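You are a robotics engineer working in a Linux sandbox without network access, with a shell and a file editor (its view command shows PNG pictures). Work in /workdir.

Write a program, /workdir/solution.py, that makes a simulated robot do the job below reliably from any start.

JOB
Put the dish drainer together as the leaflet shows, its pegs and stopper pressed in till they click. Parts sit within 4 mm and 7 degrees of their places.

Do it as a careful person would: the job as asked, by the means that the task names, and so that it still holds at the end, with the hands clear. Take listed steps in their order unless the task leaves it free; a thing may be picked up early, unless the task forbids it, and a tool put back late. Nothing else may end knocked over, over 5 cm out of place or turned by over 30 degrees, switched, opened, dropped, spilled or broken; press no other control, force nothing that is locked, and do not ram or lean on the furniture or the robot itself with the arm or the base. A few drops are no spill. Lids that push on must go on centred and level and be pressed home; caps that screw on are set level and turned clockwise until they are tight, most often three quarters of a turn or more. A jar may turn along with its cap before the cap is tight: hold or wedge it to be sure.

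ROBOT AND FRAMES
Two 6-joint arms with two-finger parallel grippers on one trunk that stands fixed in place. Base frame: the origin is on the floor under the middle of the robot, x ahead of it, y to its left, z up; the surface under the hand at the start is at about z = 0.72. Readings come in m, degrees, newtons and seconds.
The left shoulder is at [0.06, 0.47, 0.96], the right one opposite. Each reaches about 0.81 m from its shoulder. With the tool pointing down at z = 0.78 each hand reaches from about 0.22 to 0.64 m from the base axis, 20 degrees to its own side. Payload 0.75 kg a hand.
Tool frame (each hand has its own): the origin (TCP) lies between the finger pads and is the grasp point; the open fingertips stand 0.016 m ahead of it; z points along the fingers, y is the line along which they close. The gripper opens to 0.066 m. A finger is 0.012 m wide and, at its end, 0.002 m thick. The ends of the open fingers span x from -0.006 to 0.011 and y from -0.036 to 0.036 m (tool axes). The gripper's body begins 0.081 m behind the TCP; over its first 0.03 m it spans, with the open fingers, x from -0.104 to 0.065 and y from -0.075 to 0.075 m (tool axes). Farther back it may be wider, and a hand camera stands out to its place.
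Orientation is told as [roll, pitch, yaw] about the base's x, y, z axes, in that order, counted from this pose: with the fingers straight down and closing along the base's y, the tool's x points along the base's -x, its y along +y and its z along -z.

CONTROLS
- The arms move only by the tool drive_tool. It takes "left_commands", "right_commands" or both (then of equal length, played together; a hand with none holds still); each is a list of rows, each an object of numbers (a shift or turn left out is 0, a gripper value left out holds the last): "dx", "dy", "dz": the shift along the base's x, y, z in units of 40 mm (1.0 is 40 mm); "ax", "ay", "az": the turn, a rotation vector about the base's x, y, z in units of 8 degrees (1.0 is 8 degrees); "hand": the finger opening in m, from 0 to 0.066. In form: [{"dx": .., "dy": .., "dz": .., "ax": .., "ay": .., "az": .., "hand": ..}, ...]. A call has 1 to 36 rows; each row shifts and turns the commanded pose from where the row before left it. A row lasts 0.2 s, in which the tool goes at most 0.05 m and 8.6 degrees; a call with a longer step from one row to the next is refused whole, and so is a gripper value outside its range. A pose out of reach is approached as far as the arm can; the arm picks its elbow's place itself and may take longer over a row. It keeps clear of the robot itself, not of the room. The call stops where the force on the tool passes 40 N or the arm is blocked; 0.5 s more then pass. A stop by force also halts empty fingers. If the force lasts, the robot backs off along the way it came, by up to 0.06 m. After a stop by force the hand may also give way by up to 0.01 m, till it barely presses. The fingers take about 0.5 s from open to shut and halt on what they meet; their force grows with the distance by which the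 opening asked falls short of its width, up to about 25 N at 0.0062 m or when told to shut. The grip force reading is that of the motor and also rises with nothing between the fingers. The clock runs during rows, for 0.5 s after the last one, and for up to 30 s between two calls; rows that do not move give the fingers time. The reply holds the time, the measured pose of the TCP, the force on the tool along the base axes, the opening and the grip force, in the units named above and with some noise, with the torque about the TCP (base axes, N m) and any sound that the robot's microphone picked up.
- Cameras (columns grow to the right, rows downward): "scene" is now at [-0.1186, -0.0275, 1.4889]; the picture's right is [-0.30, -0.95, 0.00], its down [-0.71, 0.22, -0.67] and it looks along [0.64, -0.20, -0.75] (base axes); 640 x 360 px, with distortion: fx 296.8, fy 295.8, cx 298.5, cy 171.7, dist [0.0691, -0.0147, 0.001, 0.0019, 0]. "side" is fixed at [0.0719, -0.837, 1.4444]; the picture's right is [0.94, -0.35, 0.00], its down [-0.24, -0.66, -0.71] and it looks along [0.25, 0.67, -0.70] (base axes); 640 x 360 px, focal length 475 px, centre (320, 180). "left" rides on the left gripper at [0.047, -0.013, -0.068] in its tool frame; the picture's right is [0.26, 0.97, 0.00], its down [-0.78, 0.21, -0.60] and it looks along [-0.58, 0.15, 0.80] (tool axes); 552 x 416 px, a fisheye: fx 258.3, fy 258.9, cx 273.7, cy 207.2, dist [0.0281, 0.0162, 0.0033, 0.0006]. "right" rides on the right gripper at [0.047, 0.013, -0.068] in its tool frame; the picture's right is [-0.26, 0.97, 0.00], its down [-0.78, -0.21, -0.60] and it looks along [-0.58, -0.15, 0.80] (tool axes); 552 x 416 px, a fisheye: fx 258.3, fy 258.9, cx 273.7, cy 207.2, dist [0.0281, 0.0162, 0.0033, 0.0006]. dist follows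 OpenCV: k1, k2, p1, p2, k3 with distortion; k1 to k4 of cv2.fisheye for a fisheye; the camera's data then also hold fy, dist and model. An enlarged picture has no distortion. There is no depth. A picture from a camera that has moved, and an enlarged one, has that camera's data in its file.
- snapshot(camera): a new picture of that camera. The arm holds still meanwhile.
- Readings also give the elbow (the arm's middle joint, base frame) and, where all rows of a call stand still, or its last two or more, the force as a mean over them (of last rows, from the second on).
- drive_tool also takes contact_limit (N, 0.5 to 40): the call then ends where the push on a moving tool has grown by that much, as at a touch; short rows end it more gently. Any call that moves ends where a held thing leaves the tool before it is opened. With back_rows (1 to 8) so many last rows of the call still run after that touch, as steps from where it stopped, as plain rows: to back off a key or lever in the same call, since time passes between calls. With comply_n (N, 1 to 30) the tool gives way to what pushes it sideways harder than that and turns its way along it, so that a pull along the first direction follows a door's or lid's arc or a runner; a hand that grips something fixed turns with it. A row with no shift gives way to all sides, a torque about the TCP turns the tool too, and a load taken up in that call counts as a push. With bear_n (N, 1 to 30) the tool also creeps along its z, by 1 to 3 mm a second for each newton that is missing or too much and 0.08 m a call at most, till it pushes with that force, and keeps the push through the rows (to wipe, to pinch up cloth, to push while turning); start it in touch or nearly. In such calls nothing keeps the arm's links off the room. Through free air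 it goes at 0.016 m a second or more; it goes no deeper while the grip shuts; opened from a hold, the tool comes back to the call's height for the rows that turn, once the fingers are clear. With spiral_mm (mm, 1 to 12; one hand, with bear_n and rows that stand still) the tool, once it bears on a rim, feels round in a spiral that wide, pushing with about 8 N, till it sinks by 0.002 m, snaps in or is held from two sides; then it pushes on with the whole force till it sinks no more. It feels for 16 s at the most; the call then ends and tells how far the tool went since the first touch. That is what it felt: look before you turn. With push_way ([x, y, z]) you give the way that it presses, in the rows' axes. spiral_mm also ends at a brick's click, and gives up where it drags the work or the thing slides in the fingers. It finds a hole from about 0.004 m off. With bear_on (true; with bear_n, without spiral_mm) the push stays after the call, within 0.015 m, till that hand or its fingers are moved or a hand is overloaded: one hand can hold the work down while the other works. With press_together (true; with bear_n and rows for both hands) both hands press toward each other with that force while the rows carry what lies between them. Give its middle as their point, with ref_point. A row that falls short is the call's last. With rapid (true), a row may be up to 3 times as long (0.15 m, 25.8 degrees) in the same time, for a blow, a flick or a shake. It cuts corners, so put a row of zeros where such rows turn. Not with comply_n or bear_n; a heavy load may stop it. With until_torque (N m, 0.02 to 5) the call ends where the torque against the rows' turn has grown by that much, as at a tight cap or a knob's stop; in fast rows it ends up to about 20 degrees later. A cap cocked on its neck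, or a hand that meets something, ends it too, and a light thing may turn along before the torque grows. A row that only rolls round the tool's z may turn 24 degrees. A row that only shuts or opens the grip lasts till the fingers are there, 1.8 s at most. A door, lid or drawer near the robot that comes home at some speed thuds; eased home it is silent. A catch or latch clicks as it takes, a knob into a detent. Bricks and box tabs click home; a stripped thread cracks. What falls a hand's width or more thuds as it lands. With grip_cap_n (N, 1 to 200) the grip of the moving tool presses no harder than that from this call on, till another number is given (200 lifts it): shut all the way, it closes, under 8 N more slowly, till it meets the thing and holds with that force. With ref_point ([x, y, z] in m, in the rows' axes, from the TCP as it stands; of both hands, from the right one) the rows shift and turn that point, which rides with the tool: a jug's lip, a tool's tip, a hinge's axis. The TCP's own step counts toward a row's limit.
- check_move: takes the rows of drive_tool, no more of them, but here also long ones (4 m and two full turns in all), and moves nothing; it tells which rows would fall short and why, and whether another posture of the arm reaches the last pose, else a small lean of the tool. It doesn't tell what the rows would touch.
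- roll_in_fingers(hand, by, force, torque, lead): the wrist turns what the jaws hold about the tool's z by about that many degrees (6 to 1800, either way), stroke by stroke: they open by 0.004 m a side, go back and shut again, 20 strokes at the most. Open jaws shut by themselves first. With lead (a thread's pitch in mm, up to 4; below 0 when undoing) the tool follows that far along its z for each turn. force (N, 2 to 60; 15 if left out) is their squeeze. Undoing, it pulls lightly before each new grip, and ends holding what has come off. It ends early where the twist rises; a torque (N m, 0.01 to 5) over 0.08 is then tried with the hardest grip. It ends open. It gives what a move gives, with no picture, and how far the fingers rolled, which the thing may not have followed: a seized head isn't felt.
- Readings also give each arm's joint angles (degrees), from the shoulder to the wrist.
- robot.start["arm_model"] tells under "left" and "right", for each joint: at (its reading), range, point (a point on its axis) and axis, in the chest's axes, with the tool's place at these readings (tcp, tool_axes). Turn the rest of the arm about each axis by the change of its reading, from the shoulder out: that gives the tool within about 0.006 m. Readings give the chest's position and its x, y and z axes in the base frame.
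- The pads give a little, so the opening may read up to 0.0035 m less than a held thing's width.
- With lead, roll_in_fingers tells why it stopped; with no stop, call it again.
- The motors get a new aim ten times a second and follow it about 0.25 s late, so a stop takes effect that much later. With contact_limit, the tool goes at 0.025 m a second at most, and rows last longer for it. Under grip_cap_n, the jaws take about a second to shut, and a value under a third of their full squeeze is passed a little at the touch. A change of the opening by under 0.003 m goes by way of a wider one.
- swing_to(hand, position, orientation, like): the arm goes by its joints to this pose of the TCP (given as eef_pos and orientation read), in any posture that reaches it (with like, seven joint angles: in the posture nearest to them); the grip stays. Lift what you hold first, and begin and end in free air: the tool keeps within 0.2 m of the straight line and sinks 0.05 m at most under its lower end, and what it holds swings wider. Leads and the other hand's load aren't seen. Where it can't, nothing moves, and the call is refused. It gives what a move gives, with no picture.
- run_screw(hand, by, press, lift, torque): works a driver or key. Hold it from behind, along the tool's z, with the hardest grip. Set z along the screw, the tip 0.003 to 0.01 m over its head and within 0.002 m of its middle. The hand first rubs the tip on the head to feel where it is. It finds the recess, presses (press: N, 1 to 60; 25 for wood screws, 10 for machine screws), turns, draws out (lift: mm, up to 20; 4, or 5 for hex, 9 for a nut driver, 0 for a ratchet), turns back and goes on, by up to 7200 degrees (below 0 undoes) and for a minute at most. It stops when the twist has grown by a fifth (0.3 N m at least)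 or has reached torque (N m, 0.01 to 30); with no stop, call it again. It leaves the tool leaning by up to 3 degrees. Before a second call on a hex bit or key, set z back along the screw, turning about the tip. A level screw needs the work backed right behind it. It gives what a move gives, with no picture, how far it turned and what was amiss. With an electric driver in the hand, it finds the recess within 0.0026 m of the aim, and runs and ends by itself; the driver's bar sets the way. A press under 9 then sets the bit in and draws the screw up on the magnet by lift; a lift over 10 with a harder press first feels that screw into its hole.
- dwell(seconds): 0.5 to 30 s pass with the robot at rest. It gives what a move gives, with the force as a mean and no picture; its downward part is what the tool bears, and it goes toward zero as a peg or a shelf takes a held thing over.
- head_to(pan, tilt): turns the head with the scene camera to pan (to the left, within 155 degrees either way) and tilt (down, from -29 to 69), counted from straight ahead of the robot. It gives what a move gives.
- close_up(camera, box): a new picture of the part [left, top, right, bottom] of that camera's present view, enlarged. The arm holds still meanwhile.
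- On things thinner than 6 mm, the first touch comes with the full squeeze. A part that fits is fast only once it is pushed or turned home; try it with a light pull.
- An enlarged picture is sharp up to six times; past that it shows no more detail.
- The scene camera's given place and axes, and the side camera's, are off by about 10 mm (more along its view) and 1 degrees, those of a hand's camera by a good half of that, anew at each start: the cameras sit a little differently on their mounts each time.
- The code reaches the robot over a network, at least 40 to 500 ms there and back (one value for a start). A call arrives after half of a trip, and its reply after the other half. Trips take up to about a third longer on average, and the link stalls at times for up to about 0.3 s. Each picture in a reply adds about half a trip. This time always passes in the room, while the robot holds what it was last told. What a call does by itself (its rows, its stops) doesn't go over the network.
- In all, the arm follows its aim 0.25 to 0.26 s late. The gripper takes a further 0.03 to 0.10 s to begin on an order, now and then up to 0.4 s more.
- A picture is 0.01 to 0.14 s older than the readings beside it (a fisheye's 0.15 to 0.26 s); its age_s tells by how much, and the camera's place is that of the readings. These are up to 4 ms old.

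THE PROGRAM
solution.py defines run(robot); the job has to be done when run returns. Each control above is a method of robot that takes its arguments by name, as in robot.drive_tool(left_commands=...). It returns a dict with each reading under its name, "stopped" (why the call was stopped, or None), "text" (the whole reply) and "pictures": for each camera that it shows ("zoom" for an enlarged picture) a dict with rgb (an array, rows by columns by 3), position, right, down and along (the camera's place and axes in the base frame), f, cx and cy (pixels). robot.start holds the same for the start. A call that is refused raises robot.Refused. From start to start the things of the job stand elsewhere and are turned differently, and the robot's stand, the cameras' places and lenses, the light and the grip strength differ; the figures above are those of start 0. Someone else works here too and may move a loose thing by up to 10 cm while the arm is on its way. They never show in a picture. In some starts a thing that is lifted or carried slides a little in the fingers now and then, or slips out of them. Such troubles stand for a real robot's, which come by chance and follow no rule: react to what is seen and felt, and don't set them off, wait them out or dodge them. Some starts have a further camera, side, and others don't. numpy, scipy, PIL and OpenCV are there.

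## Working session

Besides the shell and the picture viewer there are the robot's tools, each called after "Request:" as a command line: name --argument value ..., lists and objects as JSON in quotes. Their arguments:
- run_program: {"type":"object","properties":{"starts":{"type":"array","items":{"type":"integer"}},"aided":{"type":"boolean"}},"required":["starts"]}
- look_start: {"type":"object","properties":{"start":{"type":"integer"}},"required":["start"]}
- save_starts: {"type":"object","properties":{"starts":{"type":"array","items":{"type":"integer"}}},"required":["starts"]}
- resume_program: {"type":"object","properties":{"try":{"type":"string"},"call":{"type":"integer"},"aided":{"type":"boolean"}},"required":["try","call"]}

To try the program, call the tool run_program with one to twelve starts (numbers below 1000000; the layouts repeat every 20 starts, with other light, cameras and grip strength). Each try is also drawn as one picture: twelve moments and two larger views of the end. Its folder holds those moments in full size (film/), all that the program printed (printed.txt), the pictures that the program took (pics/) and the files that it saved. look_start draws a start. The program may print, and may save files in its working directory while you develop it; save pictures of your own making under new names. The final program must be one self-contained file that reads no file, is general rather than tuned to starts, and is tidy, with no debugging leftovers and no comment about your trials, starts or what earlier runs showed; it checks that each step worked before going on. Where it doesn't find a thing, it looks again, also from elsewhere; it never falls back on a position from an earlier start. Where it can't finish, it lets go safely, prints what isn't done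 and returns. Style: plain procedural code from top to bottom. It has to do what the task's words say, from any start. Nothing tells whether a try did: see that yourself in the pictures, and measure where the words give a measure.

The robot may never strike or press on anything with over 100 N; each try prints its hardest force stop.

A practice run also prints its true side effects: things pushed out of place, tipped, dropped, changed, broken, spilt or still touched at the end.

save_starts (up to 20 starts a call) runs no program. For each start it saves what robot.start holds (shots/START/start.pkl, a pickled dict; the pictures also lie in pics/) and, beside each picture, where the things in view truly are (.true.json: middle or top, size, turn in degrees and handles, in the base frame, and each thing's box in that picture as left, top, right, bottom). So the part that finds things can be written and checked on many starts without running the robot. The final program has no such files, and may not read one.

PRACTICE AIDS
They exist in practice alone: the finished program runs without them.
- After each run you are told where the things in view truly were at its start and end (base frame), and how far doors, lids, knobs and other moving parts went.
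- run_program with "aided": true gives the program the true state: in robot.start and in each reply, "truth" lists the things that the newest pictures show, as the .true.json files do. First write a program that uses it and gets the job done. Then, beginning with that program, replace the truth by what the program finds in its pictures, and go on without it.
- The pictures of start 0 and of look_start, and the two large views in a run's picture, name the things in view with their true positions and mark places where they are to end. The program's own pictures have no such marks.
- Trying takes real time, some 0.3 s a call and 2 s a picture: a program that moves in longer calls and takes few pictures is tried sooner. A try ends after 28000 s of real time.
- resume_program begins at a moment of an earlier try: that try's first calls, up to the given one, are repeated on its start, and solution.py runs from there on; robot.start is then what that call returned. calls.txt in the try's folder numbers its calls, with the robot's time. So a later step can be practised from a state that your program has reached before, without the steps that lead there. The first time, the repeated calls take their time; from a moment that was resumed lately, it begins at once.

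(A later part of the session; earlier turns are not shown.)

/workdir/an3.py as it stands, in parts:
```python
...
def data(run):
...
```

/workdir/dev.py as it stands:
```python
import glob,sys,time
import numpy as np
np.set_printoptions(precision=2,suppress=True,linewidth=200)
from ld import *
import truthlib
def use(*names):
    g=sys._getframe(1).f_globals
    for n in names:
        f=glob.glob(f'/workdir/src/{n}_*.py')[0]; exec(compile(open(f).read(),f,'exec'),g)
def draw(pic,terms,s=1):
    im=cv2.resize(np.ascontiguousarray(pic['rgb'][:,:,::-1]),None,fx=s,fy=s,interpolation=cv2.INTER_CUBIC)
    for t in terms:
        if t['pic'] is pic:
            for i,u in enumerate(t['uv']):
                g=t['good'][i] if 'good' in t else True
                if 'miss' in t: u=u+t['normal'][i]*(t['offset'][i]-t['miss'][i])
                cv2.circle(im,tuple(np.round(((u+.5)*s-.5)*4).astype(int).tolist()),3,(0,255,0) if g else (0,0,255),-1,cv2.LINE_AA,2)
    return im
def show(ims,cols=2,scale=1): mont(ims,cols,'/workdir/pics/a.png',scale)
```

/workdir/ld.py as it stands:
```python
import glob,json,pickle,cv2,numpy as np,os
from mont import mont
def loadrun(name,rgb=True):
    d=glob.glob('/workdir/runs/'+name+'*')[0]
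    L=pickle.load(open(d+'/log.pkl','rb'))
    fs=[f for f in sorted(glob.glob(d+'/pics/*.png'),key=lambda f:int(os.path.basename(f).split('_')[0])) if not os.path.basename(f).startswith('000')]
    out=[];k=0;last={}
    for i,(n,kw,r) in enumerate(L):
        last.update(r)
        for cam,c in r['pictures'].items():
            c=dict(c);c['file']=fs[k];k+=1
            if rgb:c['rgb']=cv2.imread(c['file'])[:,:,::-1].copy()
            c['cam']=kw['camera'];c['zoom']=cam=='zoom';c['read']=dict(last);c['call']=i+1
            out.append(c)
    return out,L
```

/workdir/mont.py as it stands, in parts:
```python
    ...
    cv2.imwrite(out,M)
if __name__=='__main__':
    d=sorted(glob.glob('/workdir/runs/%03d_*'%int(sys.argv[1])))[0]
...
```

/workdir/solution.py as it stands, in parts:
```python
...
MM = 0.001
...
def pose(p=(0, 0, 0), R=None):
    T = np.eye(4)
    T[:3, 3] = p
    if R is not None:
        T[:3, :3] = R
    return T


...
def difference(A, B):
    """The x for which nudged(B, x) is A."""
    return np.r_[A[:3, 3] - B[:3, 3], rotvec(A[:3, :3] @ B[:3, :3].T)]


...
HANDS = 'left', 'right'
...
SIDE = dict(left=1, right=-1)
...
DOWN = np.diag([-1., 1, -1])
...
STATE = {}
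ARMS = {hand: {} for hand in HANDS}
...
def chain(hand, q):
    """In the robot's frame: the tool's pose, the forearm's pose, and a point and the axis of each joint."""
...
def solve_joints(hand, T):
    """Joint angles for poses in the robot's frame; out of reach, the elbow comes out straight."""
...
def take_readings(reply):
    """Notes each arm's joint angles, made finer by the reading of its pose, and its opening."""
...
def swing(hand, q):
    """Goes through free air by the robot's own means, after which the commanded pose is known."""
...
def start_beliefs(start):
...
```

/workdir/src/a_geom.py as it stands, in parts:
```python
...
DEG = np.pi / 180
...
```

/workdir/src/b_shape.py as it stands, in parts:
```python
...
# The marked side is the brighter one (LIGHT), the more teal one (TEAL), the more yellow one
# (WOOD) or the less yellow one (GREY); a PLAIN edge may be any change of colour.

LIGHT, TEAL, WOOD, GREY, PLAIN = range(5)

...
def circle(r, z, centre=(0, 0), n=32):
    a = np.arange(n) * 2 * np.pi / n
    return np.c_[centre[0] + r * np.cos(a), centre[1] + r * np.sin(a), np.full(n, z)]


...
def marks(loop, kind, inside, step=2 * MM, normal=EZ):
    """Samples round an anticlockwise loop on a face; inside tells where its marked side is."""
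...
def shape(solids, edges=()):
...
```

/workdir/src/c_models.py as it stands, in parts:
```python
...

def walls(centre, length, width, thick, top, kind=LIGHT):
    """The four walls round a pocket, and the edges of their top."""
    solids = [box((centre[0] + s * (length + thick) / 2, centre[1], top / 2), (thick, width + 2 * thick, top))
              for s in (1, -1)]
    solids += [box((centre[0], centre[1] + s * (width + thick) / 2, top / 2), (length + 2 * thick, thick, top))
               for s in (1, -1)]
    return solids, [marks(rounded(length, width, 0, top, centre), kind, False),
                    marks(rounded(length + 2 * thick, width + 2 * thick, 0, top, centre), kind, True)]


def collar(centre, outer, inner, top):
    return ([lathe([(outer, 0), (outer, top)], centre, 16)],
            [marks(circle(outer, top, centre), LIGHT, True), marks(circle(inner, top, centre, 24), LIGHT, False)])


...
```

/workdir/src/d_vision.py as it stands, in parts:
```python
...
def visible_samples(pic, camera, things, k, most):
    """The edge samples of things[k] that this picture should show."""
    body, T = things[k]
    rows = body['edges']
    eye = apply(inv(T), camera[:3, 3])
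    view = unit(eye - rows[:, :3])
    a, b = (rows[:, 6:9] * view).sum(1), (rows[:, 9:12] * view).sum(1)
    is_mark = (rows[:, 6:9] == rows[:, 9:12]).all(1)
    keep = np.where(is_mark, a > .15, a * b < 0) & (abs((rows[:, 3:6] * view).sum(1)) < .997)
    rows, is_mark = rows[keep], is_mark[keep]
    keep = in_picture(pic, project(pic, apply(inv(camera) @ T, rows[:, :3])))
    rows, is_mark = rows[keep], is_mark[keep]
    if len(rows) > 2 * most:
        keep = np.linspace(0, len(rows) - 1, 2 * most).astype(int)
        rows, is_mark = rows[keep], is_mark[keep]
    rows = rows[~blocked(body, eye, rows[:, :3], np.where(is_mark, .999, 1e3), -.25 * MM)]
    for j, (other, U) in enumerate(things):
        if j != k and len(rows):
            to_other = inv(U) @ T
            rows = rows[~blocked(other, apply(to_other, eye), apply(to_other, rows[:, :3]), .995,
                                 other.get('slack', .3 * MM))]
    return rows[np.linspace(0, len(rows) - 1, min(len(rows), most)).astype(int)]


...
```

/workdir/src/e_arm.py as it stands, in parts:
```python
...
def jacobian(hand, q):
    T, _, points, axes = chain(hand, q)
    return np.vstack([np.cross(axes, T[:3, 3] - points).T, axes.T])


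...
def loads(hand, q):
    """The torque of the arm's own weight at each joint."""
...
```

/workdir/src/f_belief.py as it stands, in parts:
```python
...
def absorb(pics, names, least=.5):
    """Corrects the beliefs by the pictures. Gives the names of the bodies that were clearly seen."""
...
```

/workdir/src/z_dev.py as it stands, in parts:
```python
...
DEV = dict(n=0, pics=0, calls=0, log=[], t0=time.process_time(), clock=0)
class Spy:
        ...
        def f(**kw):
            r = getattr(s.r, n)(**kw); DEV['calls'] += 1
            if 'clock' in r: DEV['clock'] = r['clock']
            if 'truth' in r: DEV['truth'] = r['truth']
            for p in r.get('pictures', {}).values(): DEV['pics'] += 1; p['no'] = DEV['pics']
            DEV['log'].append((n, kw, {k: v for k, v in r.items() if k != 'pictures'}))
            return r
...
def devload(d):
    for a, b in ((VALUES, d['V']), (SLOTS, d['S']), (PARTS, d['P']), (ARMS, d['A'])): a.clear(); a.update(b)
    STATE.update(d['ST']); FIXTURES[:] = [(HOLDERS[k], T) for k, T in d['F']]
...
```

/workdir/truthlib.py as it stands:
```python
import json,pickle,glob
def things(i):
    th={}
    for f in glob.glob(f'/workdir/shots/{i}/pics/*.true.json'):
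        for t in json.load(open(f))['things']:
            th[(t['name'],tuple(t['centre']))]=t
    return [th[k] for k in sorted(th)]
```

```bash
cd /workdir && cat runs/012*/printed.txt
```

```text
[15 4s] L1 s:tray=330/350 odd 1.9   2.5s
[17 18s] L2 l:leftfinger1=120/122 l:leftfinger-1=118/123 odd 1.3 l0.0mm/0.00  0.2s
[17 18s] L3 l:tray=246/350 odd 1.1 l6.8mm/2.12  0.1s
[19 22s] L4 l:leftfinger1=123/123 l:leftfinger-1=121/123 odd 0.9 l0.2mm/0.11  0.1s
[19 22s] L5 l:tray=281/350 odd 0.7 l1.3mm/0.37  0.1s
[21 27s] L6 l:leftfinger1=120/123 l:leftfinger-1=115/123 odd 0.5 l0.3mm/0.07  0.1s
[21 27s] L7 l:tray=289/350 odd 0.4 l0.9mm/0.29  0.1s
[23 32s] L8 l:tray=210/350 odd 0.6 l1.7mm/0.14  0.2s
[24 34s] fine [ 1.02 -1.28  0.21] [-0.11 -0.09 -0.04] err [-0.53  0.32 -0.36] [-0.01  0.15 -0.  ]
[25 36s] fine [-3.03 -0.35 -1.3 ] [ 1.99  0.14 -0.21] err [ 0.12 -0.15 -0.78] [0.14 0.12 0.09]
[26 37s] fine [-0.14 -0.33 -0.53] [-0.08  0.1  -0.05] err [0.12 0.36 0.12] [0.06 0.05 0.24]
[27 39s] fine [ 1.44 -0.3   0.04] [ 0.93  0.33 -0.3 ] err [-0.62 -0.2   0.88] [ 0.01  0.08 -0.38]
[28 40s] fine [-0.09  0.27  0.97] [-0.05 -0.05  0.2 ] err [ 0.8  -0.14 -0.57] [ 0.19 -0.29 -0.1 ]
[29 42s] fine [-1.33 -0.44  1.32] [0.35 0.05 0.4 ] err [ 2.41 -1.17  2.05] [-0.07 -0.39 -0.16]
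[30 44s] fine [-1.41  0.51 -0.48] [-0.33  0.06  0.14] err [ 1.33 -0.88  0.39] [-0.11 -0.13  0.16]
[31 44s] L9 l:tray=164/350 odd 2.0 l0.1mm/0.02 SEEN [] 0.3s
[32 46s] fine [-0.67 -1.61  0.04] [-0.03  0.84  0.45] err [-1.65  0.34 -2.17] [ 0.33  0.15 -0.31]
[33 46s] L10 l:tray=170/350 odd 1.9 l0.0mm/0.00 SEEN [] 0.2s
[34 47s] fine [ 0.1   0.56 -0.1 ] [-0.19  0.12  0.12] err [ 0.48  1.53 -0.61] [0.12 0.07 0.14]
[35 47s] L11 l:tray=170/350 odd 1.8 l0.0mm/0.00 SEEN [] 0.1s
[36 49s] fine [-0.32 -1.17  0.34] [-1.5   0.41  0.29] err [ 0.17 -0.97  0.37] [-0.3  -0.14  0.12]
[37 49s] L12 l:tray=165/350 odd 1.7 l0.0mm/0.01 SEEN [] 0.2s
[38 57s] left [ 0.18 -0.02 -0.01 -0.39  0.62  1.61  0.   -0.    0.   -0.04 -0.06  0.  ] [ 0.72 -0.33  1.18  0.18  0.3   0.59] [-5.03  2.1  -0.28 -0.02  0.21  0.3 ]
[40 62s] L13 r:rightfinger1=121/123 r:rightfinger-1=117/123 odd 1.7 r0.0mm/0.00  0.2s
[40 62s] L14 r:tray=235/350 odd 3.2 r5.0mm/6.35  0.1s
[42 66s] L15 r:rightfinger1=120/123 r:rightfinger-1=123/123 odd 0.7 r0.2mm/0.14  0.2s
[42 66s] L16 r:tray=269/350 odd 3.0 r8.4mm/1.66  0.2s
[44 71s] L17 r:rightfinger1=108/123 r:rightfinger-1=121/123 odd 1.0 r1.8mm/0.45  0.2s
[44 71s] L18 r:tray=301/350 odd 1.6 r2.9mm/1.13  0.1s
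[46 76s] L19 r:tray=246/350 odd 1.3 r2.5mm/0.39  0.2s
[47 78s] fine [ 1.02 -1.28  0.21] [-0.11 -0.09 -0.04] err [-1.1   0.18 -1.73] [ 0.09  0.25 -0.22]
[48 79s] fine [-3.03 -0.35 -1.3 ] [ 1.99  0.14 -0.21] err [ 0.77 -0.35 -0.33] [-0.15 -0.06  0.13]
[49 81s] fine [-0.14 -0.33 -0.53] [-0.08  0.1  -0.05] err [-0.67 -0.37 -0.71] [-0.25  0.18  0.17]
[50 83s] fine [ 1.44 -0.3   0.04] [ 0.93  0.33 -0.3 ] err [ 0.4  -0.98 -0.03] [-0.17 -0.11 -0.09]
[51 84s] fine [-0.09  0.27  0.97] [-0.05 -0.05  0.2 ] err [0.09 0.27 0.15] [-0.08 -0.15  0.38]
[52 86s] fine [-1.33 -0.44  1.32] [0.35 0.05 0.4 ] err [0.38 0.58 2.05] [ 0.17 -0.17 -0.2 ]
[53 88s] fine [-1.41  0.51 -0.48] [-0.33  0.06  0.14] err [0.19 0.21 0.21] [ 0.12  0.01 -0.15]
[54 88s] L20 r:tray=167/350 odd 2.2 r0.4mm/0.06 SEEN [] 0.2s
[55 89s] fine [-0.67 -1.61  0.04] [-0.03  0.84  0.45] err [ 1.28 -0.85 -0.61] [-0.2   0.05  0.01]
[56 89s] L21 r:tray=186/350 odd 1.5 r1.4mm/0.23  0.2s
[57 91s] fine [ 0.1   0.56 -0.1 ] [-0.19  0.12  0.12] err [-0.49  0.3  -1.67] [-0.02  0.16  0.16]
[58 91s] L22 r:tray=183/350 odd 1.1 r0.5mm/0.11  0.1s
[59 93s] fine [-0.32 -1.17  0.34] [-1.5   0.41  0.29] err [-0.41 -0.35 -0.79] [-0.11 -0.11  0.07]
[60 93s] L23 r:tray=183/350 odd 0.7 r0.4mm/0.12  0.1s
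[61 100s] right [ 2.09  0.22  0.05 -6.27 -2.38  2.43  0.    0.02 -0.01  0.19  0.07  0.  ] [2.68 0.17 0.27 0.36 0.15 0.86] [ 3.3   1.93 -4.04 -0.51 -0.08  0.54]
[61 100s] cpu 11
```

```bash
cd /workdir && cat > lk.py <<'E'
# python lk.py RUN n1 n2 ... : redo logged looks and draw them
from dev import *
import zlib
def run(r): pass
use(*[f[4] for f in sorted(glob.glob('src/[a-y]_*.py'))],'z')
DEV['save']=False
def load(runname,n):
    d=pickle.loads(zlib.decompress(open(glob.glob(f'/workdir/runs/{runname}*')[0]+f'/looks/{n}.pkl','rb').read()));devload(d)
    return [dict(p,rgb=cv2.imdecode(j,1)[:,:,::-1].copy()) for p,j in zip(d['pics'],d['jp'])],d['names']
def redo(runname,n,W=640):
    pics,names=load(runname,n);DEV['n']=n-1;keep=[]
    global _match
    m0=_match
    def m(p,nm): r=m0(p,nm);keep.append(r);return r
    _match=m;absorb(pics,names);_match=m0
    ims=[]
    for p in pics:
        s=min(W/p['rgb'].shape[1],W*.75/p['rgb'].shape[0]) if p['rgb'].shape[1]<900 else 1
        im=draw(p,keep[0]['terms'],s);cv2.putText(im,f"{n} {p['camera']}",(3,14),0,.5,(0,255,255),1);ims.append(im)
    return ims
if __name__=='__main__':
    ims=[i for n in sys.argv[2:] for i in redo(sys.argv[1],int(n))]
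    show(ims,min(3,len(ims)))
E
python lk.py 012 8 9 14 20 2 18; cat > t.py <<'E'
from dev import *
use('a','b','c','d','e')
L=pickle.load(open(glob.glob('runs/012*')[0]+'/log.pkl','rb'))
for k in L:
    if k[0]=='follow':
        q0,path,q1,l=k[2]
        if len(path)==1: print(k[1][0],'want',(path[-1]-q0)/DEG,'err',(q1-path[-1])/DEG)
E
python t.py
```

```text
[0 0s] L8 l:tray=208/350 odd 0.6 l1.7mm/0.14  0.4s
[0 0s] L9 l:tray=163/350 odd 2.0 l0.1mm/0.02 SEEN [] 0.3s
[0 0s] L14 r:tray=237/350 odd 3.2 r5.1mm/6.32  0.3s
[0 0s] L20 r:tray=167/350 odd 2.2 r0.4mm/0.06 SEEN [] 0.3s
[0 0s] L2 l:leftfinger1=120/122 l:leftfinger-1=118/123 odd 1.3 l0.0mm/0.00  0.3s
[0 0s] L18 r:tray=301/350 odd 1.6 r2.9mm/1.12  0.4s
l want [ 0.01  0.2  -0.35 -0.09  0.    0.13] err [ 0.02 -0.03  0.11 -0.32 -0.    0.24]
l want [-0.67  0.32 -1.02  2.54  2.45 -2.03] err [-0.02  0.16 -0.2   0.07  0.23 -0.15]
l want [ 0.02  0.08 -0.03 -0.34 -0.07  0.29] err [-0.02 -0.02 -0.03  0.32  0.15 -0.51]
l want [ 0.08  0.43 -1.2  -0.34  1.67  0.87] err [ 0.03 -0.12 -0.   -0.66  0.13  0.93]
l want [-0.04 -0.16  0.11  0.31  0.   -0.48] err [-0.03  0.15 -0.13  0.61 -0.02 -0.31]
l want [-0.31 -0.1  -0.23  1.02  0.73 -1.4 ] err [ 0.09  0.09 -0.5   0.19  0.11  0.2 ]
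l want [-0.04 -0.22  0.61 -0.07 -0.61 -0.26] err [ 0.01  0.16 -0.32  0.27  0.01 -0.34]
l want [-0.03  0.28 -0.76 -1.02  0.96  0.2 ] err [-0.1   0.11  0.14 -0.12  0.08  0.33]
l want [ 0.1  -0.08  0.19 -0.32 -0.2   0.15] err [ 0.12 -0.04  0.16  0.06  0.03 -0.05]
l want [ 0.26 -0.2   0.65 -2.06 -1.46  1.12] err [-0.06  0.01  0.03  0.16 -0.35 -0.34]
r want [-0.16 -0.06  0.03 -0.24  0.04  0.05] err [ 0.09  0.14  0.15  0.22 -0.19  0.17]
r want [-0.26 -0.35  1.73  8.2  -2.32 -7.31] err [-0.1   0.09 -0.12 -0.09  0.12 -0.18]
r want [-0.01  0.03  0.01 -0.16  0.07  0.2 ] err [ 0.    0.03 -0.04 -0.24  0.32  0.09]
r want [-0.44  0.07  0.16  4.43 -0.35 -3.96] err [-0.03 -0.06  0.08 -0.84 -0.05  0.75]
r want [ 0.01 -0.1  -0.08 -0.11  0.2  -0.07] err [-0.03  0.02 -0.06  0.42  0.08 -0.83]
r want [-0.14 -0.34  0.41  2.69  0.01 -2.91] err [ 0.08 -0.2  -0.03 -0.6  -0.09  0.8 ]
r want [ 0.23  0.01 -0.05 -1.45  0.2   1.4 ] err [ 0.01 -0.   -0.    0.06 -0.1   0.11]
r want [-0.45 -0.09 -0.11  2.32  1.2  -2.55] err [-0.17  0.14 -0.2  -0.38  0.24  0.19]
r want [ 0.03  0.11 -0.29 -0.66  0.37  0.58] err [-0.01  0.22 -0.02  0.76  0.02 -0.82]
r want [ 0.14  0.01 -0.85 -5.16  1.85  4.64] err [ 0.05  0.02  0.16 -0.21 -0.2   0.08]
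```

View /workdir/pics/a.png

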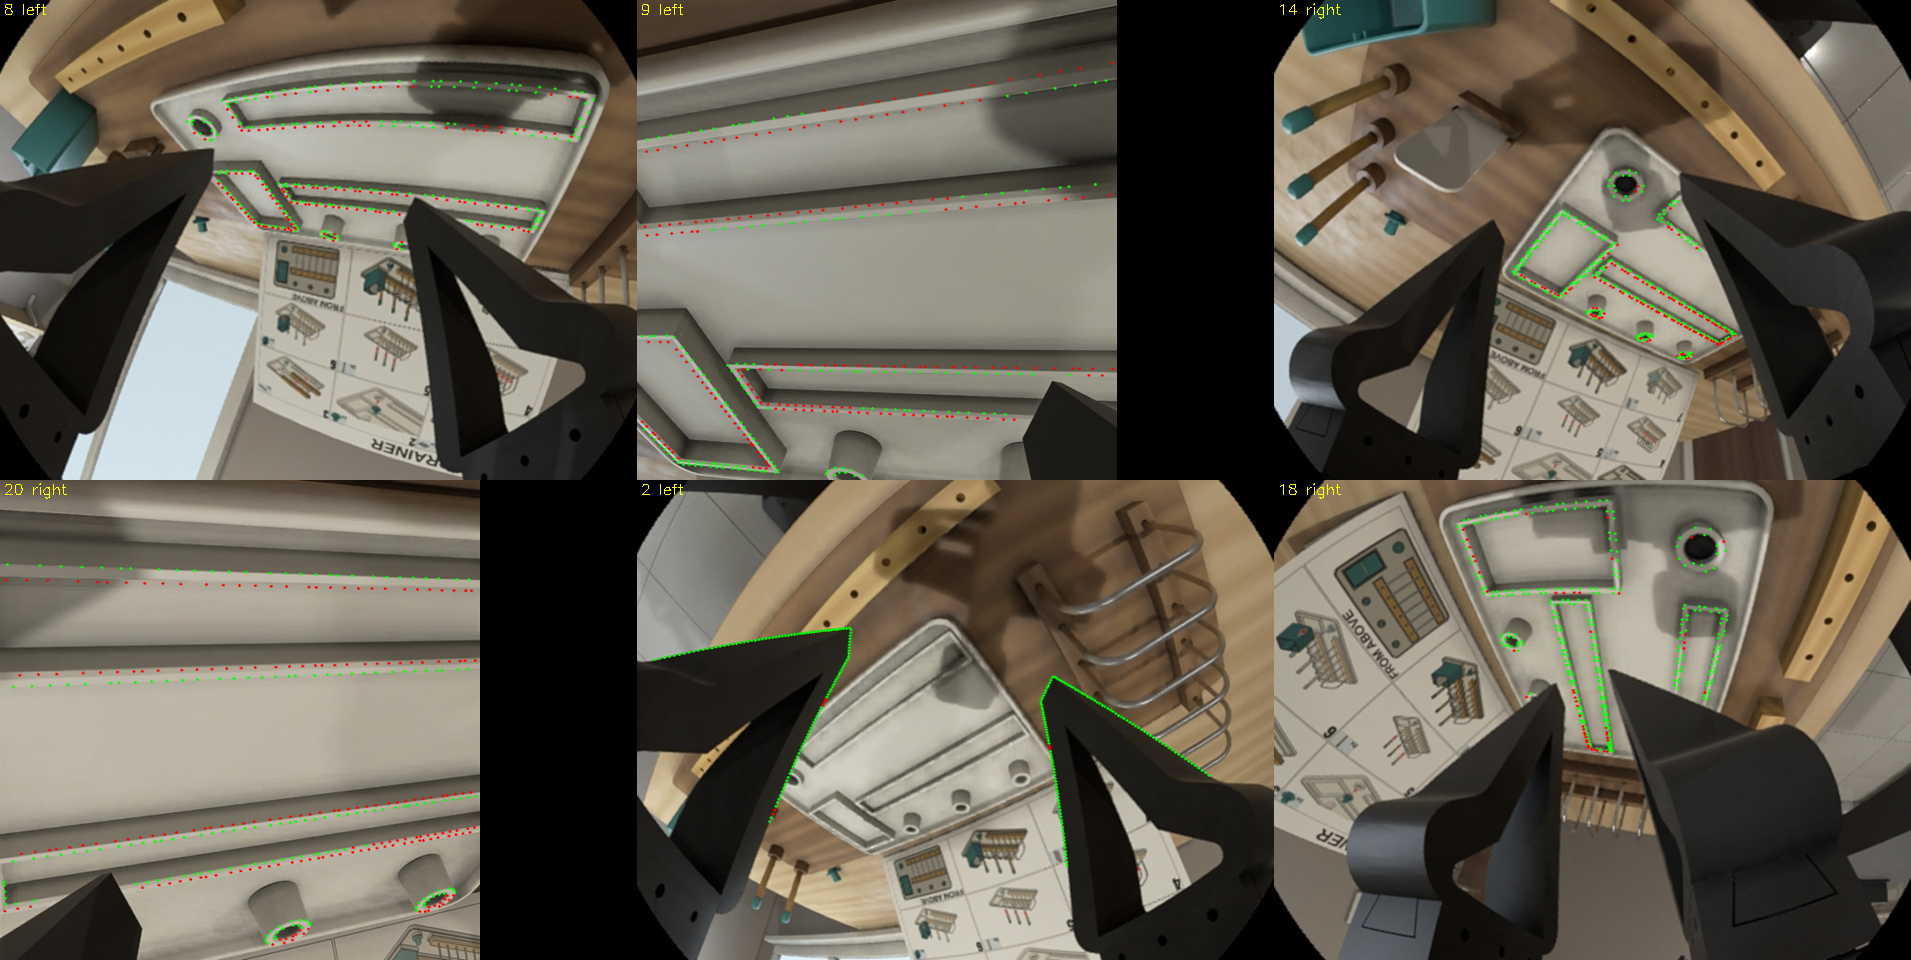

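```bash
cd /workdir && tail -25 runs/008*/solution.py; cat > t.py <<'E'
from dev import *
import an3,kin
use('a','b','c','d','e')
d=an3.data('008')
for h in d:
    D=d[h];print(h,len(D))
    for i in range(1,min(len(D),24)):
        q,c=D[i][:2];q0,c0=D[i-1][:2]
        S=np.r_[[MM]*3,[DEG]*3]
        print(i,D[i][4],'dc',(c-c0)/DEG,'dq',(q-q0)/DEG,'dC',difference(chain(h,c)[0],chain(h,c0)[0])/S,'dT',difference(chain(h,q)[0],chain(h,q0)[0])/S)
    break
E
python t.py | sed 's/  */ /g'
```

```text
    for h,sg in (('left',1),('right',-1)):
        r=call('swing_to',hand=h,position=[.33,sg*.6,1.05],orientation=[0,0,0])
        CMD[h]=pose(R0,[.33,sg*.6,1.05]);Q[h]=ik(h,CMD[h])
def aim(h,p,az,tilt,spin):
    return pose(Rz(az)@Ry(-tilt)@Rz(spin)@R0,p)
def zoomat(cam,P,half):
    c=PIC[cam];T=campose(c);u=proj(c,app(inv(T),P));H,W=c['rgb'].shape[:2]
    hw=half*c['f']/np.linalg.norm(P-T[:3,3]);hh=hw*H/W
    u=np.clip(u,[hw,hh],[W-hw,H-hh])
    return call('close_up',camera=cam,box=[int(u[0]-hw),int(u[1]-hh),int(u[0]+hw),int(u[1]+hh)])
PIC={}
def snap(cam):
    PIC[cam]=call('snapshot',camera=cam)['pictures'][cam]
def main():
    rng=np.random.default_rng(3)
    park()
    q0={h:ik2(h,aim(h,[.5,sg*.2,.9],-sg*.6,.5,0)) for h,sg in (('left',1),('right',-1))}
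    jmove(q0)
    def step(d,n,extra=0): jmove({h:Q[h]+np.radians(d)*([-1,1,1,-1,1,-1] if h=='left' else 1) for h in Q},n=n,extra=extra)
    for k in range(4): step(np.zeros(6),1)
    for s,size,n in ((1,.1,1),(-1,.3,1),(1,.3,4),(-1,.1,3),(1,.6,10),(-1,.6,3)):
        d=s*np.array([1,1,-1,1,1,1.])
        step(d*[1.,3,2,1.2,1.2,1.2],10)
        for k in range(9): step(d*size,n)
        step(np.zeros(6),1);step(np.zeros(6),10)
left 77
1 1 dc [ 0. 0. 0. 0. 0. -0.] dq [-0.12 0.13 -0.09 0.08 -0.11 -0.11] dC [ 0. 0. 0. -0. 0. 0.] dT [ 0.1 -1.09 -0.48 -0.01 -0.06 -0.05]
2 1 dc [0. 0. 0. 0. 0. 0.] dq [-0.01 0.01 -0.03 -0. -0.03 -0. ] dC [0. 0. 0. 0. 0. 0.] dT [ 0.18 -0.18 0.12 -0.03 -0.04 -0. ]
3 1 dc [0. 0. 0. 0. 0. 0.] dq [-0.01 0.01 -0.03 0.01 -0.05 0.01] dC [0. 0. 0. 0. 0. 0.] dT [ 0.24 -0.23 0.19 -0.02 -0.07 -0.03]
4 1 dc [0. 0. 0. 0. 0. 0.] dq [-0.01 -0.03 -0. -0. -0.01 -0. ] dC [0. 0. 0. 0. 0. 0.] dT [ 0.02 -0.11 0.29 -0.02 -0.03 -0.01]
5 10 dc [-1. 3. -2. -1.2 1.2 -1.2] dq [-0.74 3.03 -1.87 -1.71 0.72 -0.51] dC [ -2.57 -11.95 -16.61 -0.23 2.76 0.59] dT [ -1.28 -10.89 -16.8 -0.48 2.52 0.56]
6 1 dc [-0.1 0.1 -0.1 -0.1 0.1 -0.1] dq [-0.21 0.02 -0.07 0.22 0.07 -0.4 ] dC [-0.49 -1.02 -0.44 -0.06 0.16 0.03] dT [-0.73 -1.33 0.07 0.03 0.03 0.03]
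7 1 dc [-0.1 0.1 -0.1 -0.1 0.1 -0.1] dq [-0.05 0.01 -0.04 0.09 0.03 -0.01] dC [-0.49 -1.02 -0.44 -0.06 0.16 0.03] dT [-0.05 -0.3 0.1 0.06 -0.04 -0.09]
8 1 dc [-0.1 0.1 -0.1 -0.1 0.1 -0.1] dq [-0.05 0.2 -0.25 -0.99 0.27 0.5 ] dC [-0.5 -1.02 -0.44 -0.06 0.16 0.03] dT [-0.95 -2.29 -0.59 -0.44 0.51 -0.01]
9 1 dc [-0.1 0.1 -0.1 -0.1 0.1 -0.1] dq [-0.04 0.06 -0.03 0.08 0.09 -0.2 ] dC [-0.5 -1.02 -0.44 -0.06 0.16 0.03] dT [-0.29 -0.09 -0.51 0.05 0.12 0.09]
10 1 dc [-0.1 0.1 -0.1 -0.1 0.1 -0.1] dq [-0.23 0.05 -0.06 0.1 0.01 -0.3 ] dC [-0.5 -1.02 -0.44 -0.06 0.16 0.03] dT [-0.79 -1.69 -0.08 -0.03 0.03 -0.01]
11 1 dc [-0.1 0.1 -0.1 -0.1 0.1 -0.1] dq [-0.01 0.19 -0.37 -0.3 0.73 0. ] dC [-0.51 -1.02 -0.44 -0.06 0.16 0.03] dT [-0.78 -0.51 -0.52 0.05 0.61 0.09]
12 1 dc [-0.1 0.1 -0.1 -0.1 0.1 -0.1] dq [-0.13 0.09 -0.01 0.01 -0. -0.01] dC [-0.51 -1.01 -0.44 -0.06 0.16 0.03] dT [-0.72 -0.92 -0.8 0.05 0.07 -0.13]
13 1 dc [-0.1 0.1 -0.1 -0.1 0.1 -0.1] dq [-0.12 0.09 -0.04 0.02 -0.03 -0.18] dC [-0.51 -1.01 -0.44 -0.06 0.16 0.03] dT [-0.42 -0.98 -0.5 -0.04 0.06 0.04]
14 1 dc [-0.1 0.1 -0.1 -0.1 0.1 -0.1] dq [-0.03 0.05 -0.07 -0.31 0.01 -0.01] dC [-0.52 -1.01 -0.44 -0.06 0.16 0.03] dT [-0.2 -0.98 0.02 -0.24 0.13 0.14]
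15 1 dc [0. 0. 0. 0. 0. 0.] dq [-0.01 0.08 -0.02 -0.12 -0.01 0.2 ] dC [0. 0. 0. 0. 0. 0.] dT [-0.1 -0.3 -0.51 0. 0.03 -0.13]
16 10 dc [0. 0. 0. 0. 0. 0.] dq [ 0.01 0.05 -0.12 0. -0.01 0. ] dC [0. 0. 0. 0. 0. 0.] dT [ 0.65 -0.28 0.32 -0.04 -0.08 0.01]
17 10 dc [ 1. -3. 2. 1.2 -1.2 1.2] dq [ 0.79 -0.93 1.23 1.5 -0.69 0.5 ] dC [ 3. 11.91 16.68 0.17 -2.77 -0.58] dT [ 2.35 10.58 1.89 1.07 -1.16 -0.39]
18 1 dc [ 0.3 -0.3 0.3 0.3 -0.3 0.3] dq [ 0.27 -0.52 0.58 0.21 -0.6 0.39] dC [ 1.4 3.06 1.3 0.19 -0.48 -0.09] dT [ 0.88 2.88 2.08 0.02 -0.66 -0.16]
19 1 dc [ 0.3 -0.3 0.3 0.3 -0.3 0.3] dq [ 0.31 0.02 -0. 0.2 -0.01 0.3 ] dC [ 1.37 3.06 1.3 0.19 -0.48 -0.09] dT [ 1.69 2.7 -0.19 0.26 -0.15 -0.06]
20 1 dc [ 0.3 -0.3 0.3 0.3 -0.3 0.3] dq [ 0.21 -0.41 0.22 0.49 -0.08 0.01] dC [ 1.34 3.06 1.3 0.19 -0.48 -0.09] dT [ 1.03 2.62 2.39 0.23 -0.45 -0.05]
21 1 dc [ 0.3 -0.3 0.3 0.3 -0.3 0.3] dq [ 0.28 -0.33 0.4 0.41 -0.43 0.2 ] dC [ 1.31 3.06 1.3 0.2 -0.48 -0.1 ] dT [ 1.25 3.18 1.14 0.2 -0.54 -0.09]
22 1 dc [ 0.3 -0.3 0.3 0.3 -0.3 0.3] dq [ 0.31 -0.42 0.48 0.28 -0.58 0.3 ] dC [ 1.28 3.07 1.3 0.2 -0.47 -0.1 ] dT [ 1.36 3.11 1.74 0.07 -0.65 -0.09]
23 1 dc [ 0.3 -0.3 0.3 0.3 -0.3 0.3] dq [ 0.44 -0.17 0.25 0.01 -0.28 1. ] dC [ 1.25 3.07 1.3 0.21 -0.47 -0.1 ] dT [ 1.71 3.58 0.41 0.29 -0.43 -0.45]
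```

```bash
cd /workdir && python - <<'E'
s=open('src/b_shape.py').read()
s=s.replace('''# (WOOD) or the less yellow one (GREY); a PLAIN edge may be any change of colour.

LIGHT, TEAL, WOOD, GREY, PLAIN = range(5)''','''# (WOOD) or the less yellow one (GREY); a PLAIN edge may be any change of colour. A STEP is a
# LIGHT edge that shows only where the wall below it is in view.

LIGHT, TEAL, WOOD, GREY, PLAIN, STEP = range(6)''')
open('src/b_shape.py','w').write(s)
s=open('src/d_vision.py').read()
s=s.replace('''    rows, is_mark = rows[keep], is_mark[keep]
    keep = in_picture''','''    keep &= (rows[:, 15] != STEP) | ((rows[:, 12:15] * view).sum(1) < .25)
    rows, is_mark = rows[keep], is_mark[keep]
    rows[rows[:, 15] == STEP, 15] = LIGHT
    keep = in_picture''')
open('src/d_vision.py','w').write(s)
s=open('src/c_models.py').read()
s=s.replace("def walls(centre, length, width, thick, top, kind=LIGHT):","def walls(centre, length, width, thick, top):").replace("centre), kind, False)","centre), STEP, False)").replace("centre), kind, True)","centre), STEP, True)")
s=s.replace("marks(circle(outer, top, centre), LIGHT, True)","marks(circle(outer, top, centre), STEP, True)")
open('src/c_models.py','w').write(s)
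E
cat > exp2.py <<'E'


def run(robot):
    STATE['robot'] = robot
    start_beliefs(robot.start)
    q0 = {h: solve_joints(h, pose([.42, .33 * SIDE[h], 1.0], DOWN)) for h in HANDS}
    for h in HANDS: swing(h, q0[h])
    out = []
    def go(off, extra=0):
        kw = {}
        for h in HANDS:
            T = chain(h, q0[h] + off * [-SIDE[h], 1, 1, -SIDE[h], 1, -SIDE[h]])[0]; d = difference(T, ARMS[h]['aim']); ARMS[h]['aim'] = T
            kw[h + '_commands'] = [dict(zip(('dx', 'dy', 'dz', 'ax', 'ay', 'az'), (np.r_[d[:3] / .04, d[3:] / 8 / DEG] / 2).tolist()))] * 2 + [{}] * extra
        r = take_readings(robot.drive_tool(**kw))
        out.append({h: (ARMS[h]['aim'], ARMS[h]['q'], np.r_[r[h + '_contact_force'], r[h + '_torque']]) for h in HANDS})
    for k in range(9):
        rng = np.random.default_rng(max(k, 2))
        S = np.cumsum(rng.uniform(.6, 1.2, (12, 6)), 0) * [-1, 1, -1, 1, 1, 1] * DEG
        S = (S - S[5]) * [1, 1, 1, 1.5, 1.2, 1.5]
        for s in list(S) + list(S[-2::-1]): go(s)
    pickle.dump(out, open('out.pkl', 'wb'))
E
cat src/[a-f]_*.py exp2.py src/z_dev.py > solution.py
```

```text
(no output)
```

Request:
run_program --starts '[42]' --aided true

```text
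start 42: the program ran to its end; ended at 212 s after 209 calls; force stops 0; side effects: none; picture: runs/013_start42/film.png
truly, at the start (base frame, m): bamboo rail middle [0.37, 0.105, 0.742], turned -87.0 degrees; bamboo rail middle [0.37, -0.165, 0.742], turned -92.0 degrees; plate hoop middle [0.452, 0.25, 0.779], turned -90.0 degrees; plate hoop middle [0.49, 0.25, 0.779], turned -90.0 degrees; plate hoop middle [0.528, 0.25, 0.779], turned -90.0 degrees; plate hoop middle [0.566, 0.25, 0.779], turned -90.0 degrees; plate hoop middle [0.604, 0.25, 0.779], turned -90.0 degrees; plate hoop middle [0.642, 0.25, 0.779], turned -90.0 degrees; cutlery cup middle [0.418, -0.363, 0.777], turned -149.0 degrees; cup divider middle [0.485, -0.275, 0.786], turned -90.0 degrees; glass peg middle [0.62, -0.375, 0.792], turned -90.0 degrees; glass peg middle [0.56, -0.375, 0.792], turned -90.0 degrees; glass peg middle [0.5, -0.375, 0.792], turned -90.0 degrees; drain stopper middle [0.675, -0.336, 0.736], turned -41.0 degrees
truly, at the end (base frame, m): bamboo rail middle [0.37, 0.105, 0.742], turned -87.0 degrees; bamboo rail middle [0.37, -0.165, 0.742], turned -92.0 degrees; plate hoop middle [0.452, 0.25, 0.779], turned -90.0 degrees; plate hoop middle [0.49, 0.25, 0.779], turned -90.0 degrees; plate hoop middle [0.528, 0.25, 0.779], turned -90.0 degrees; plate hoop middle [0.566, 0.25, 0.779], turned -90.0 degrees; plate hoop middle [0.604, 0.25, 0.779], turned -90.0 degrees; plate hoop middle [0.642, 0.25, 0.779], turned -90.0 degrees; cutlery cup middle [0.418, -0.363, 0.777], turned -149.0 degrees; cup divider middle [0.485, -0.275, 0.786], turned -90.0 degrees; glass peg middle [0.62, -0.375, 0.792], turned -90.0 degrees; glass peg middle [0.56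, -0.375, 0.792], turned -90.0 degrees; glass peg middle [0.5, -0.375, 0.792], turned -90.0 degrees; drain stopper middle [0.675, -0.336, 0.736], turned -41.0 degrees; drainer base middle [0.535, -0.03, 0.742], turned -90.0 degrees; oak work board middle [0.495, -0.03, 0.735], turned -90.0 degrees
[209 212s] cpu 1
```

```bash
cd /workdir && cat > an8.py <<'E'
from dev import *
use('a','b','c','d','e')
O=pickle.load(open(glob.glob('runs/013*')[0]+'/out.pkl','rb'))
S=np.r_[[MM]*3,[DEG]*3];R={}
for h in HANDS:
    A=np.array([o[h][0] for o in O]);q=np.array([o[h][1] for o in O]);c=solve_joints(h,A);u=q-c
    k=np.arange(len(O))%23;fw=(k>=2)&(k<=11);bw=k>=15
    res=np.zeros_like(u)
    for m in (fw,bw):
        X=np.c_[np.ones(m.sum()),c[m,1],c[m,1]**2];res[m]=u[m]-X@np.linalg.lstsq(X,u[m],rcond=None)[0]
    m=fw|bw;E=np.array([jacobian(h,a)@r for a,r in zip(q,res)])
    print(h,'joint sd',res[m].std(0)/DEG,'cart sd',E[m].std(0)/S)
    print('repeat diff sd',(q[23:46]-q[46:69]).std(0)/DEG)
    print(np.corrcoef(E[m].T))
    R[h]=(A[m][38:],E[m][38:]/S,res[m][38:]/DEG,c[m][38:])
    for i in range(25,35): print(E[i]/S,E[i+23]/S)
E
python an8.py
```

```text
left joint sd [0.09 0.12 0.15 0.11 0.14 0.15] cart sd [0.45 0.4  0.58 0.11 0.12 0.12]
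repeat diff sd [0.15 0.16 0.21 0.14 0.23 0.26]
[[ 1.    0.23  0.13 -0.1   0.01  0.11]
 [ 0.23  1.    0.01 -0.07  0.01  0.18]
 [ 0.13  0.01  1.   -0.23 -0.45 -0.02]
 [-0.1  -0.07 -0.23  1.    0.17  0.16]
 [ 0.01  0.01 -0.45  0.17  1.    0.13]
 [ 0.11  0.18 -0.02  0.16  0.13  1.  ]]
[ 0.4   0.44 -1.45 -0.07  0.25 -0.02] [-0.23 -1.15 -2.65  0.28  0.36 -0.08]
[ 0.05 -0.24  1.44  0.09  0.07  0.03] [-0.11  0.51  0.92 -0.09 -0.16 -0.15]
[ 0.24  0.02  0.15 -0.04 -0.02  0.1 ] [-0.72 -0.1   0.43  0.21  0.08 -0.08]
[ 0.95  0.16 -0.13 -0.12 -0.04 -0.05] [-0.07 -0.74  0.59 -0.17 -0.22 -0.24]
[ 0.04 -0.54 -1.24 -0.02  0.14 -0.07] [-0.73 -0.12 -0.56 -0.03 -0.08  0.03]
[-0.15  0.43 -0.82 -0.07  0.21  0.15] [-0.81 -0.05 -0.5   0.03 -0.09 -0.18]
[ 0.42  0.18 -0.58  0.15  0.14 -0.  ] [ 0.35  0.19 -0.16  0.07  0.21  0.15]
[ 0.05  0.37  0.   -0.   -0.23  0.11] [ 0.13  0.65  0.13  0.1  -0.04  0.19]
[ 0.33  0.11 -0.3  -0.12  0.13 -0.05] [ 0.44  0.2   0.02 -0.16  0.01 -0.03]
[-0.14 -0.35 -0.2   0.1  -0.09 -0.24] [ 0.85 -0.06  0.1   0.16  0.02  0.21]
right joint sd [0.09 0.12 0.16 0.12 0.15 0.16] cart sd [0.43 0.41 0.5  0.12 0.12 0.12]
repeat diff sd [0.11 0.12 0.21 0.14 0.21 0.22]
[[ 1.   -0.02  0.08  0.11  0.17 -0.04]
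 [-0.02  1.    0.05  0.03 -0.01  0.01]
 [ 0.08  0.05  1.    0.01 -0.22  0.11]
 [ 0.11  0.03  0.01  1.    0.01  0.13]
 [ 0.17 -0.01 -0.22  0.01  1.   -0.09]
 [-0.04  0.01  0.11  0.13 -0.09  1.  ]]
[-0.13  0.39  0.74  0.08  0.03  0.13] [-0.2  -0.32 -2.44 -0.06  0.11  0.05]
[ 0.18 -0.75  0.73  0.13  0.01  0.16] [ 0.28 -0.55 -0.49 -0.06 -0.24  0.07]
[ 0.08 -1.25  0.46 -0.03 -0.03  0.04] [ 0.18  0.04  0.14 -0.09 -0.13 -0.11]
[-0.19  0.06 -0.06 -0.01  0.13  0.17] [ 0.22  0.1  -0.34 -0.14  0.11  0.05]
[ 0.48  0.29  0.04  0.16 -0.03  0.06] [-0.43  0.17 -0.12  0.2  -0.12 -0.13]
[ 0.29 -0.51  0.22 -0.19  0.06  0.09] [ 0.19  0.18 -0.5  -0.2   0.07  0.08]
[ 0.21 -0.31  0.06 -0.08  0.05 -0.2 ] [ 0.49 -0.25 -0.14 -0.19  0.1  -0.05]
[-0.14  0.4  -0.31 -0.01 -0.03 -0.06] [ 0.72 -0.18 -0.02  0.12 -0.18 -0.15]
[-0.62  0.1   0.27  0.18  0.03  0.03] [-0.19 -0.49  0.23 -0.22 -0.07  0.03]
[-0.31 -0.14  0.13 -0.28 -0.16 -0.16] [-0.4  -0.54  0.14 -0.09 -0.22  0.18]
```

```bash
cd /workdir && cat > exp2.py <<'E'


def run(robot):
    STATE['robot'] = robot
    start_beliefs(robot.start)
    q0 = {h: solve_joints(h, pose([.42, .33 * SIDE[h], 1.0], DOWN)) for h in HANDS}
    for h in HANDS: swing(h, q0[h])
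    out = []
    def go(offs, mode, **opt):
        kw = {}
        for h in HANDS:
            kw[h + '_commands'] = []; Ts = []
            for off in offs:
                T = chain(h, q0[h] + off * [-SIDE[h], 1, 1, -SIDE[h], 1, -SIDE[h]])[0]; d = difference(T, ARMS[h]['aim']); ARMS[h]['aim'] = T
                kw[h + '_commands'].append(dict(zip(('dx', 'dy', 'dz', 'ax', 'ay', 'az'), np.r_[d[:3] / .04, d[3:] / 8 / DEG].round(9).tolist())))
        r = take_readings(robot.drive_tool(**kw, **opt))
        out.append({h: (q0[h] + offs[-2] * [-SIDE[h], 1, 1, -SIDE[h], 1, -SIDE[h]], ARMS[h]['q'], mode, r['clock'], r['stopped']) for h in HANDS})
    band = np.array([.18, 1.0, .4, .15, .28, .2]) * DEG
    last = np.zeros(6)
    for k in range(10):
        rng = np.random.default_rng(k)
        S = np.cumsum(rng.uniform(.5, .9, (12, 6)), 0) * [-1, 1, -1, 1, 1, 1] * DEG
        S = (S - S[5]) * [1, 1, 1, 1.5, 1.2, 1.5]
        if k == 0: go([S[0] * t for t in (.3, .6, 1, 1)], -1); last = S[0]
        for s in list(S) + list(S[-2::-1]):
            w = np.sign(s - last) * band; mode = k // 2
            if mode == 0: offs = [s + w] * 2
            if mode == 1: offs = [s + w] * 4
            if mode == 2: offs = [s + w] * 14
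            if mode == 3: offs = [last + (s - last) * t + w for t in np.linspace(.1, 1, 12)]
            if mode == 4: offs = [s + w * (1 + .02 * np.sin(i)) for i in range(13)] + [s + w]
            go(offs + [s], mode); last = s
    pickle.dump(out, open('out.pkl', 'wb'))
E
cat src/[a-f]_*.py exp2.py src/z_dev.py > solution.py
```

```text
(no output)
```

Request:
run_program --starts '[42]' --aided true

```text
start 42: the program ran to its end; ended at 615 s after 233 calls; force stops 0; side effects: none; picture: runs/014_start42/film.png
truly, at the start (base frame, m): bamboo rail middle [0.37, 0.105, 0.742], turned -87.0 degrees; bamboo rail middle [0.37, -0.165, 0.742], turned -92.0 degrees; plate hoop middle [0.452, 0.25, 0.779], turned -90.0 degrees; plate hoop middle [0.49, 0.25, 0.779], turned -90.0 degrees; plate hoop middle [0.528, 0.25, 0.779], turned -90.0 degrees; plate hoop middle [0.566, 0.25, 0.779], turned -90.0 degrees; plate hoop middle [0.604, 0.25, 0.779], turned -90.0 degrees; plate hoop middle [0.642, 0.25, 0.779], turned -90.0 degrees; cutlery cup middle [0.418, -0.363, 0.777], turned -149.0 degrees; cup divider middle [0.485, -0.275, 0.786], turned -90.0 degrees; glass peg middle [0.62, -0.375, 0.792], turned -90.0 degrees; glass peg middle [0.56, -0.375, 0.792], turned -90.0 degrees; glass peg middle [0.5, -0.375, 0.792], turned -90.0 degrees; drain stopper middle [0.675, -0.336, 0.736], turned -41.0 degrees
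truly, at the end (base frame, m): bamboo rail middle [0.37, 0.105, 0.742], turned -87.0 degrees; bamboo rail middle [0.37, -0.165, 0.742], turned -92.0 degrees; plate hoop middle [0.452, 0.25, 0.779], turned -90.0 degrees; plate hoop middle [0.49, 0.25, 0.779], turned -90.0 degrees; plate hoop middle [0.528, 0.25, 0.779], turned -90.0 degrees; plate hoop middle [0.566, 0.25, 0.779], turned -90.0 degrees; plate hoop middle [0.604, 0.25, 0.779], turned -90.0 degrees; plate hoop middle [0.642, 0.25, 0.779], turned -90.0 degrees; cutlery cup middle [0.418, -0.363, 0.777], turned -149.0 degrees; cup divider middle [0.485, -0.275, 0.786], turned -90.0 degrees; glass peg middle [0.62, -0.375, 0.792], turned -90.0 degrees; glass peg middle [0.56, -0.375, 0.792], turned -90.0 degrees; glass peg middle [0.5, -0.375, 0.792], turned -90.0 degrees; drain stopper middle [0.675, -0.336, 0.736], turned -41.0 degrees; drainer base middle [0.535, -0.03, 0.742], turned -90.0 degrees; oak work board middle [0.495, -0.03, 0.735], turned -90.0 degrees
[233 615s] cpu 2
```

```bash
cd /workdir && cat > an8.py <<'E'
from dev import *
use('a','b','c','d','e')
O=pickle.load(open(glob.glob('runs/014*')[0]+'/out.pkl','rb'))[1:]
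S=np.r_[[MM]*3,[DEG]*3]
for h in HANDS:
  c=np.array([o[h][0] for o in O]);q=np.array([o[h][1] for o in O]);mode=np.array([o[h][2] for o in O]);u=q-c
  k=np.arange(len(O))%23
  for md in range(5):
    fw=(k>=2)&(k<=11)&(mode==md);bw=(k>=13)&(mode==md)
    res=np.zeros_like(u)
    for m in (fw,bw):
        X=np.c_[np.ones(m.sum()),c[m,1]];res[m]=u[m]-X@np.linalg.lstsq(X,u[m],rcond=None)[0]
    m=fw|bw;E=np.array([jacobian(h,a)@r for a,r in zip(q,res)])
    print(h,md,'joint sd',res[m].std(0)/DEG,'cart sd',E[m].std(0)/S,'band',abs(u[fw].mean(0)-u[bw].mean(0))/2/DEG)
E
python an8.py
```

```text
left 0 joint sd [0.08 0.12 0.15 0.09 0.11 0.14] cart sd [0.49 0.46 0.58 0.1  0.08 0.09] band [0.2  1.12 0.46 0.19 0.19 0.21]
left 1 joint sd [0.07 0.11 0.11 0.07 0.11 0.1 ] cart sd [0.51 0.4  0.41 0.09 0.08 0.1 ] band [0.2  0.99 0.36 0.16 0.13 0.14]
left 2 joint sd [0.08 0.12 0.12 0.08 0.11 0.15] cart sd [0.48 0.55 0.49 0.09 0.09 0.1 ] band [0.14 0.98 0.35 0.14 0.16 0.16]
left 3 joint sd [0.09 0.14 0.14 0.1  0.1  0.12] cart sd [0.53 0.69 0.71 0.11 0.11 0.09] band [0.15 1.04 0.41 0.16 0.15 0.22]
left 4 joint sd [0.06 0.11 0.13 0.08 0.12 0.11] cart sd [0.49 0.34 0.65 0.08 0.08 0.1 ] band [0.12 0.87 0.21 0.14 0.07 0.15]
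right 0 joint sd [0.06 0.11 0.15 0.08 0.13 0.1 ] cart sd [0.51 0.43 0.64 0.07 0.09 0.1 ] band [0.18 1.03 0.37 0.16 0.17 0.17]
right 1 joint sd [0.09 0.13 0.16 0.07 0.12 0.13] cart sd [0.53 0.54 0.52 0.07 0.1  0.09] band [0.16 0.94 0.38 0.13 0.19 0.16]
right 2 joint sd [0.08 0.13 0.11 0.08 0.07 0.13] cart sd [0.51 0.52 0.52 0.08 0.08 0.09] band [0.12 0.9  0.25 0.13 0.13 0.18]
right 3 joint sd [0.1  0.13 0.14 0.1  0.11 0.13] cart sd [0.55 0.58 0.79 0.1  0.11 0.09] band [0.16 0.93 0.32 0.17 0.14 0.18]
right 4 joint sd [0.06 0.11 0.12 0.08 0.15 0.11] cart sd [0.43 0.37 0.68 0.08 0.1  0.1 ] band [0.11 0.86 0.24 0.12 0.15 0.17]
```

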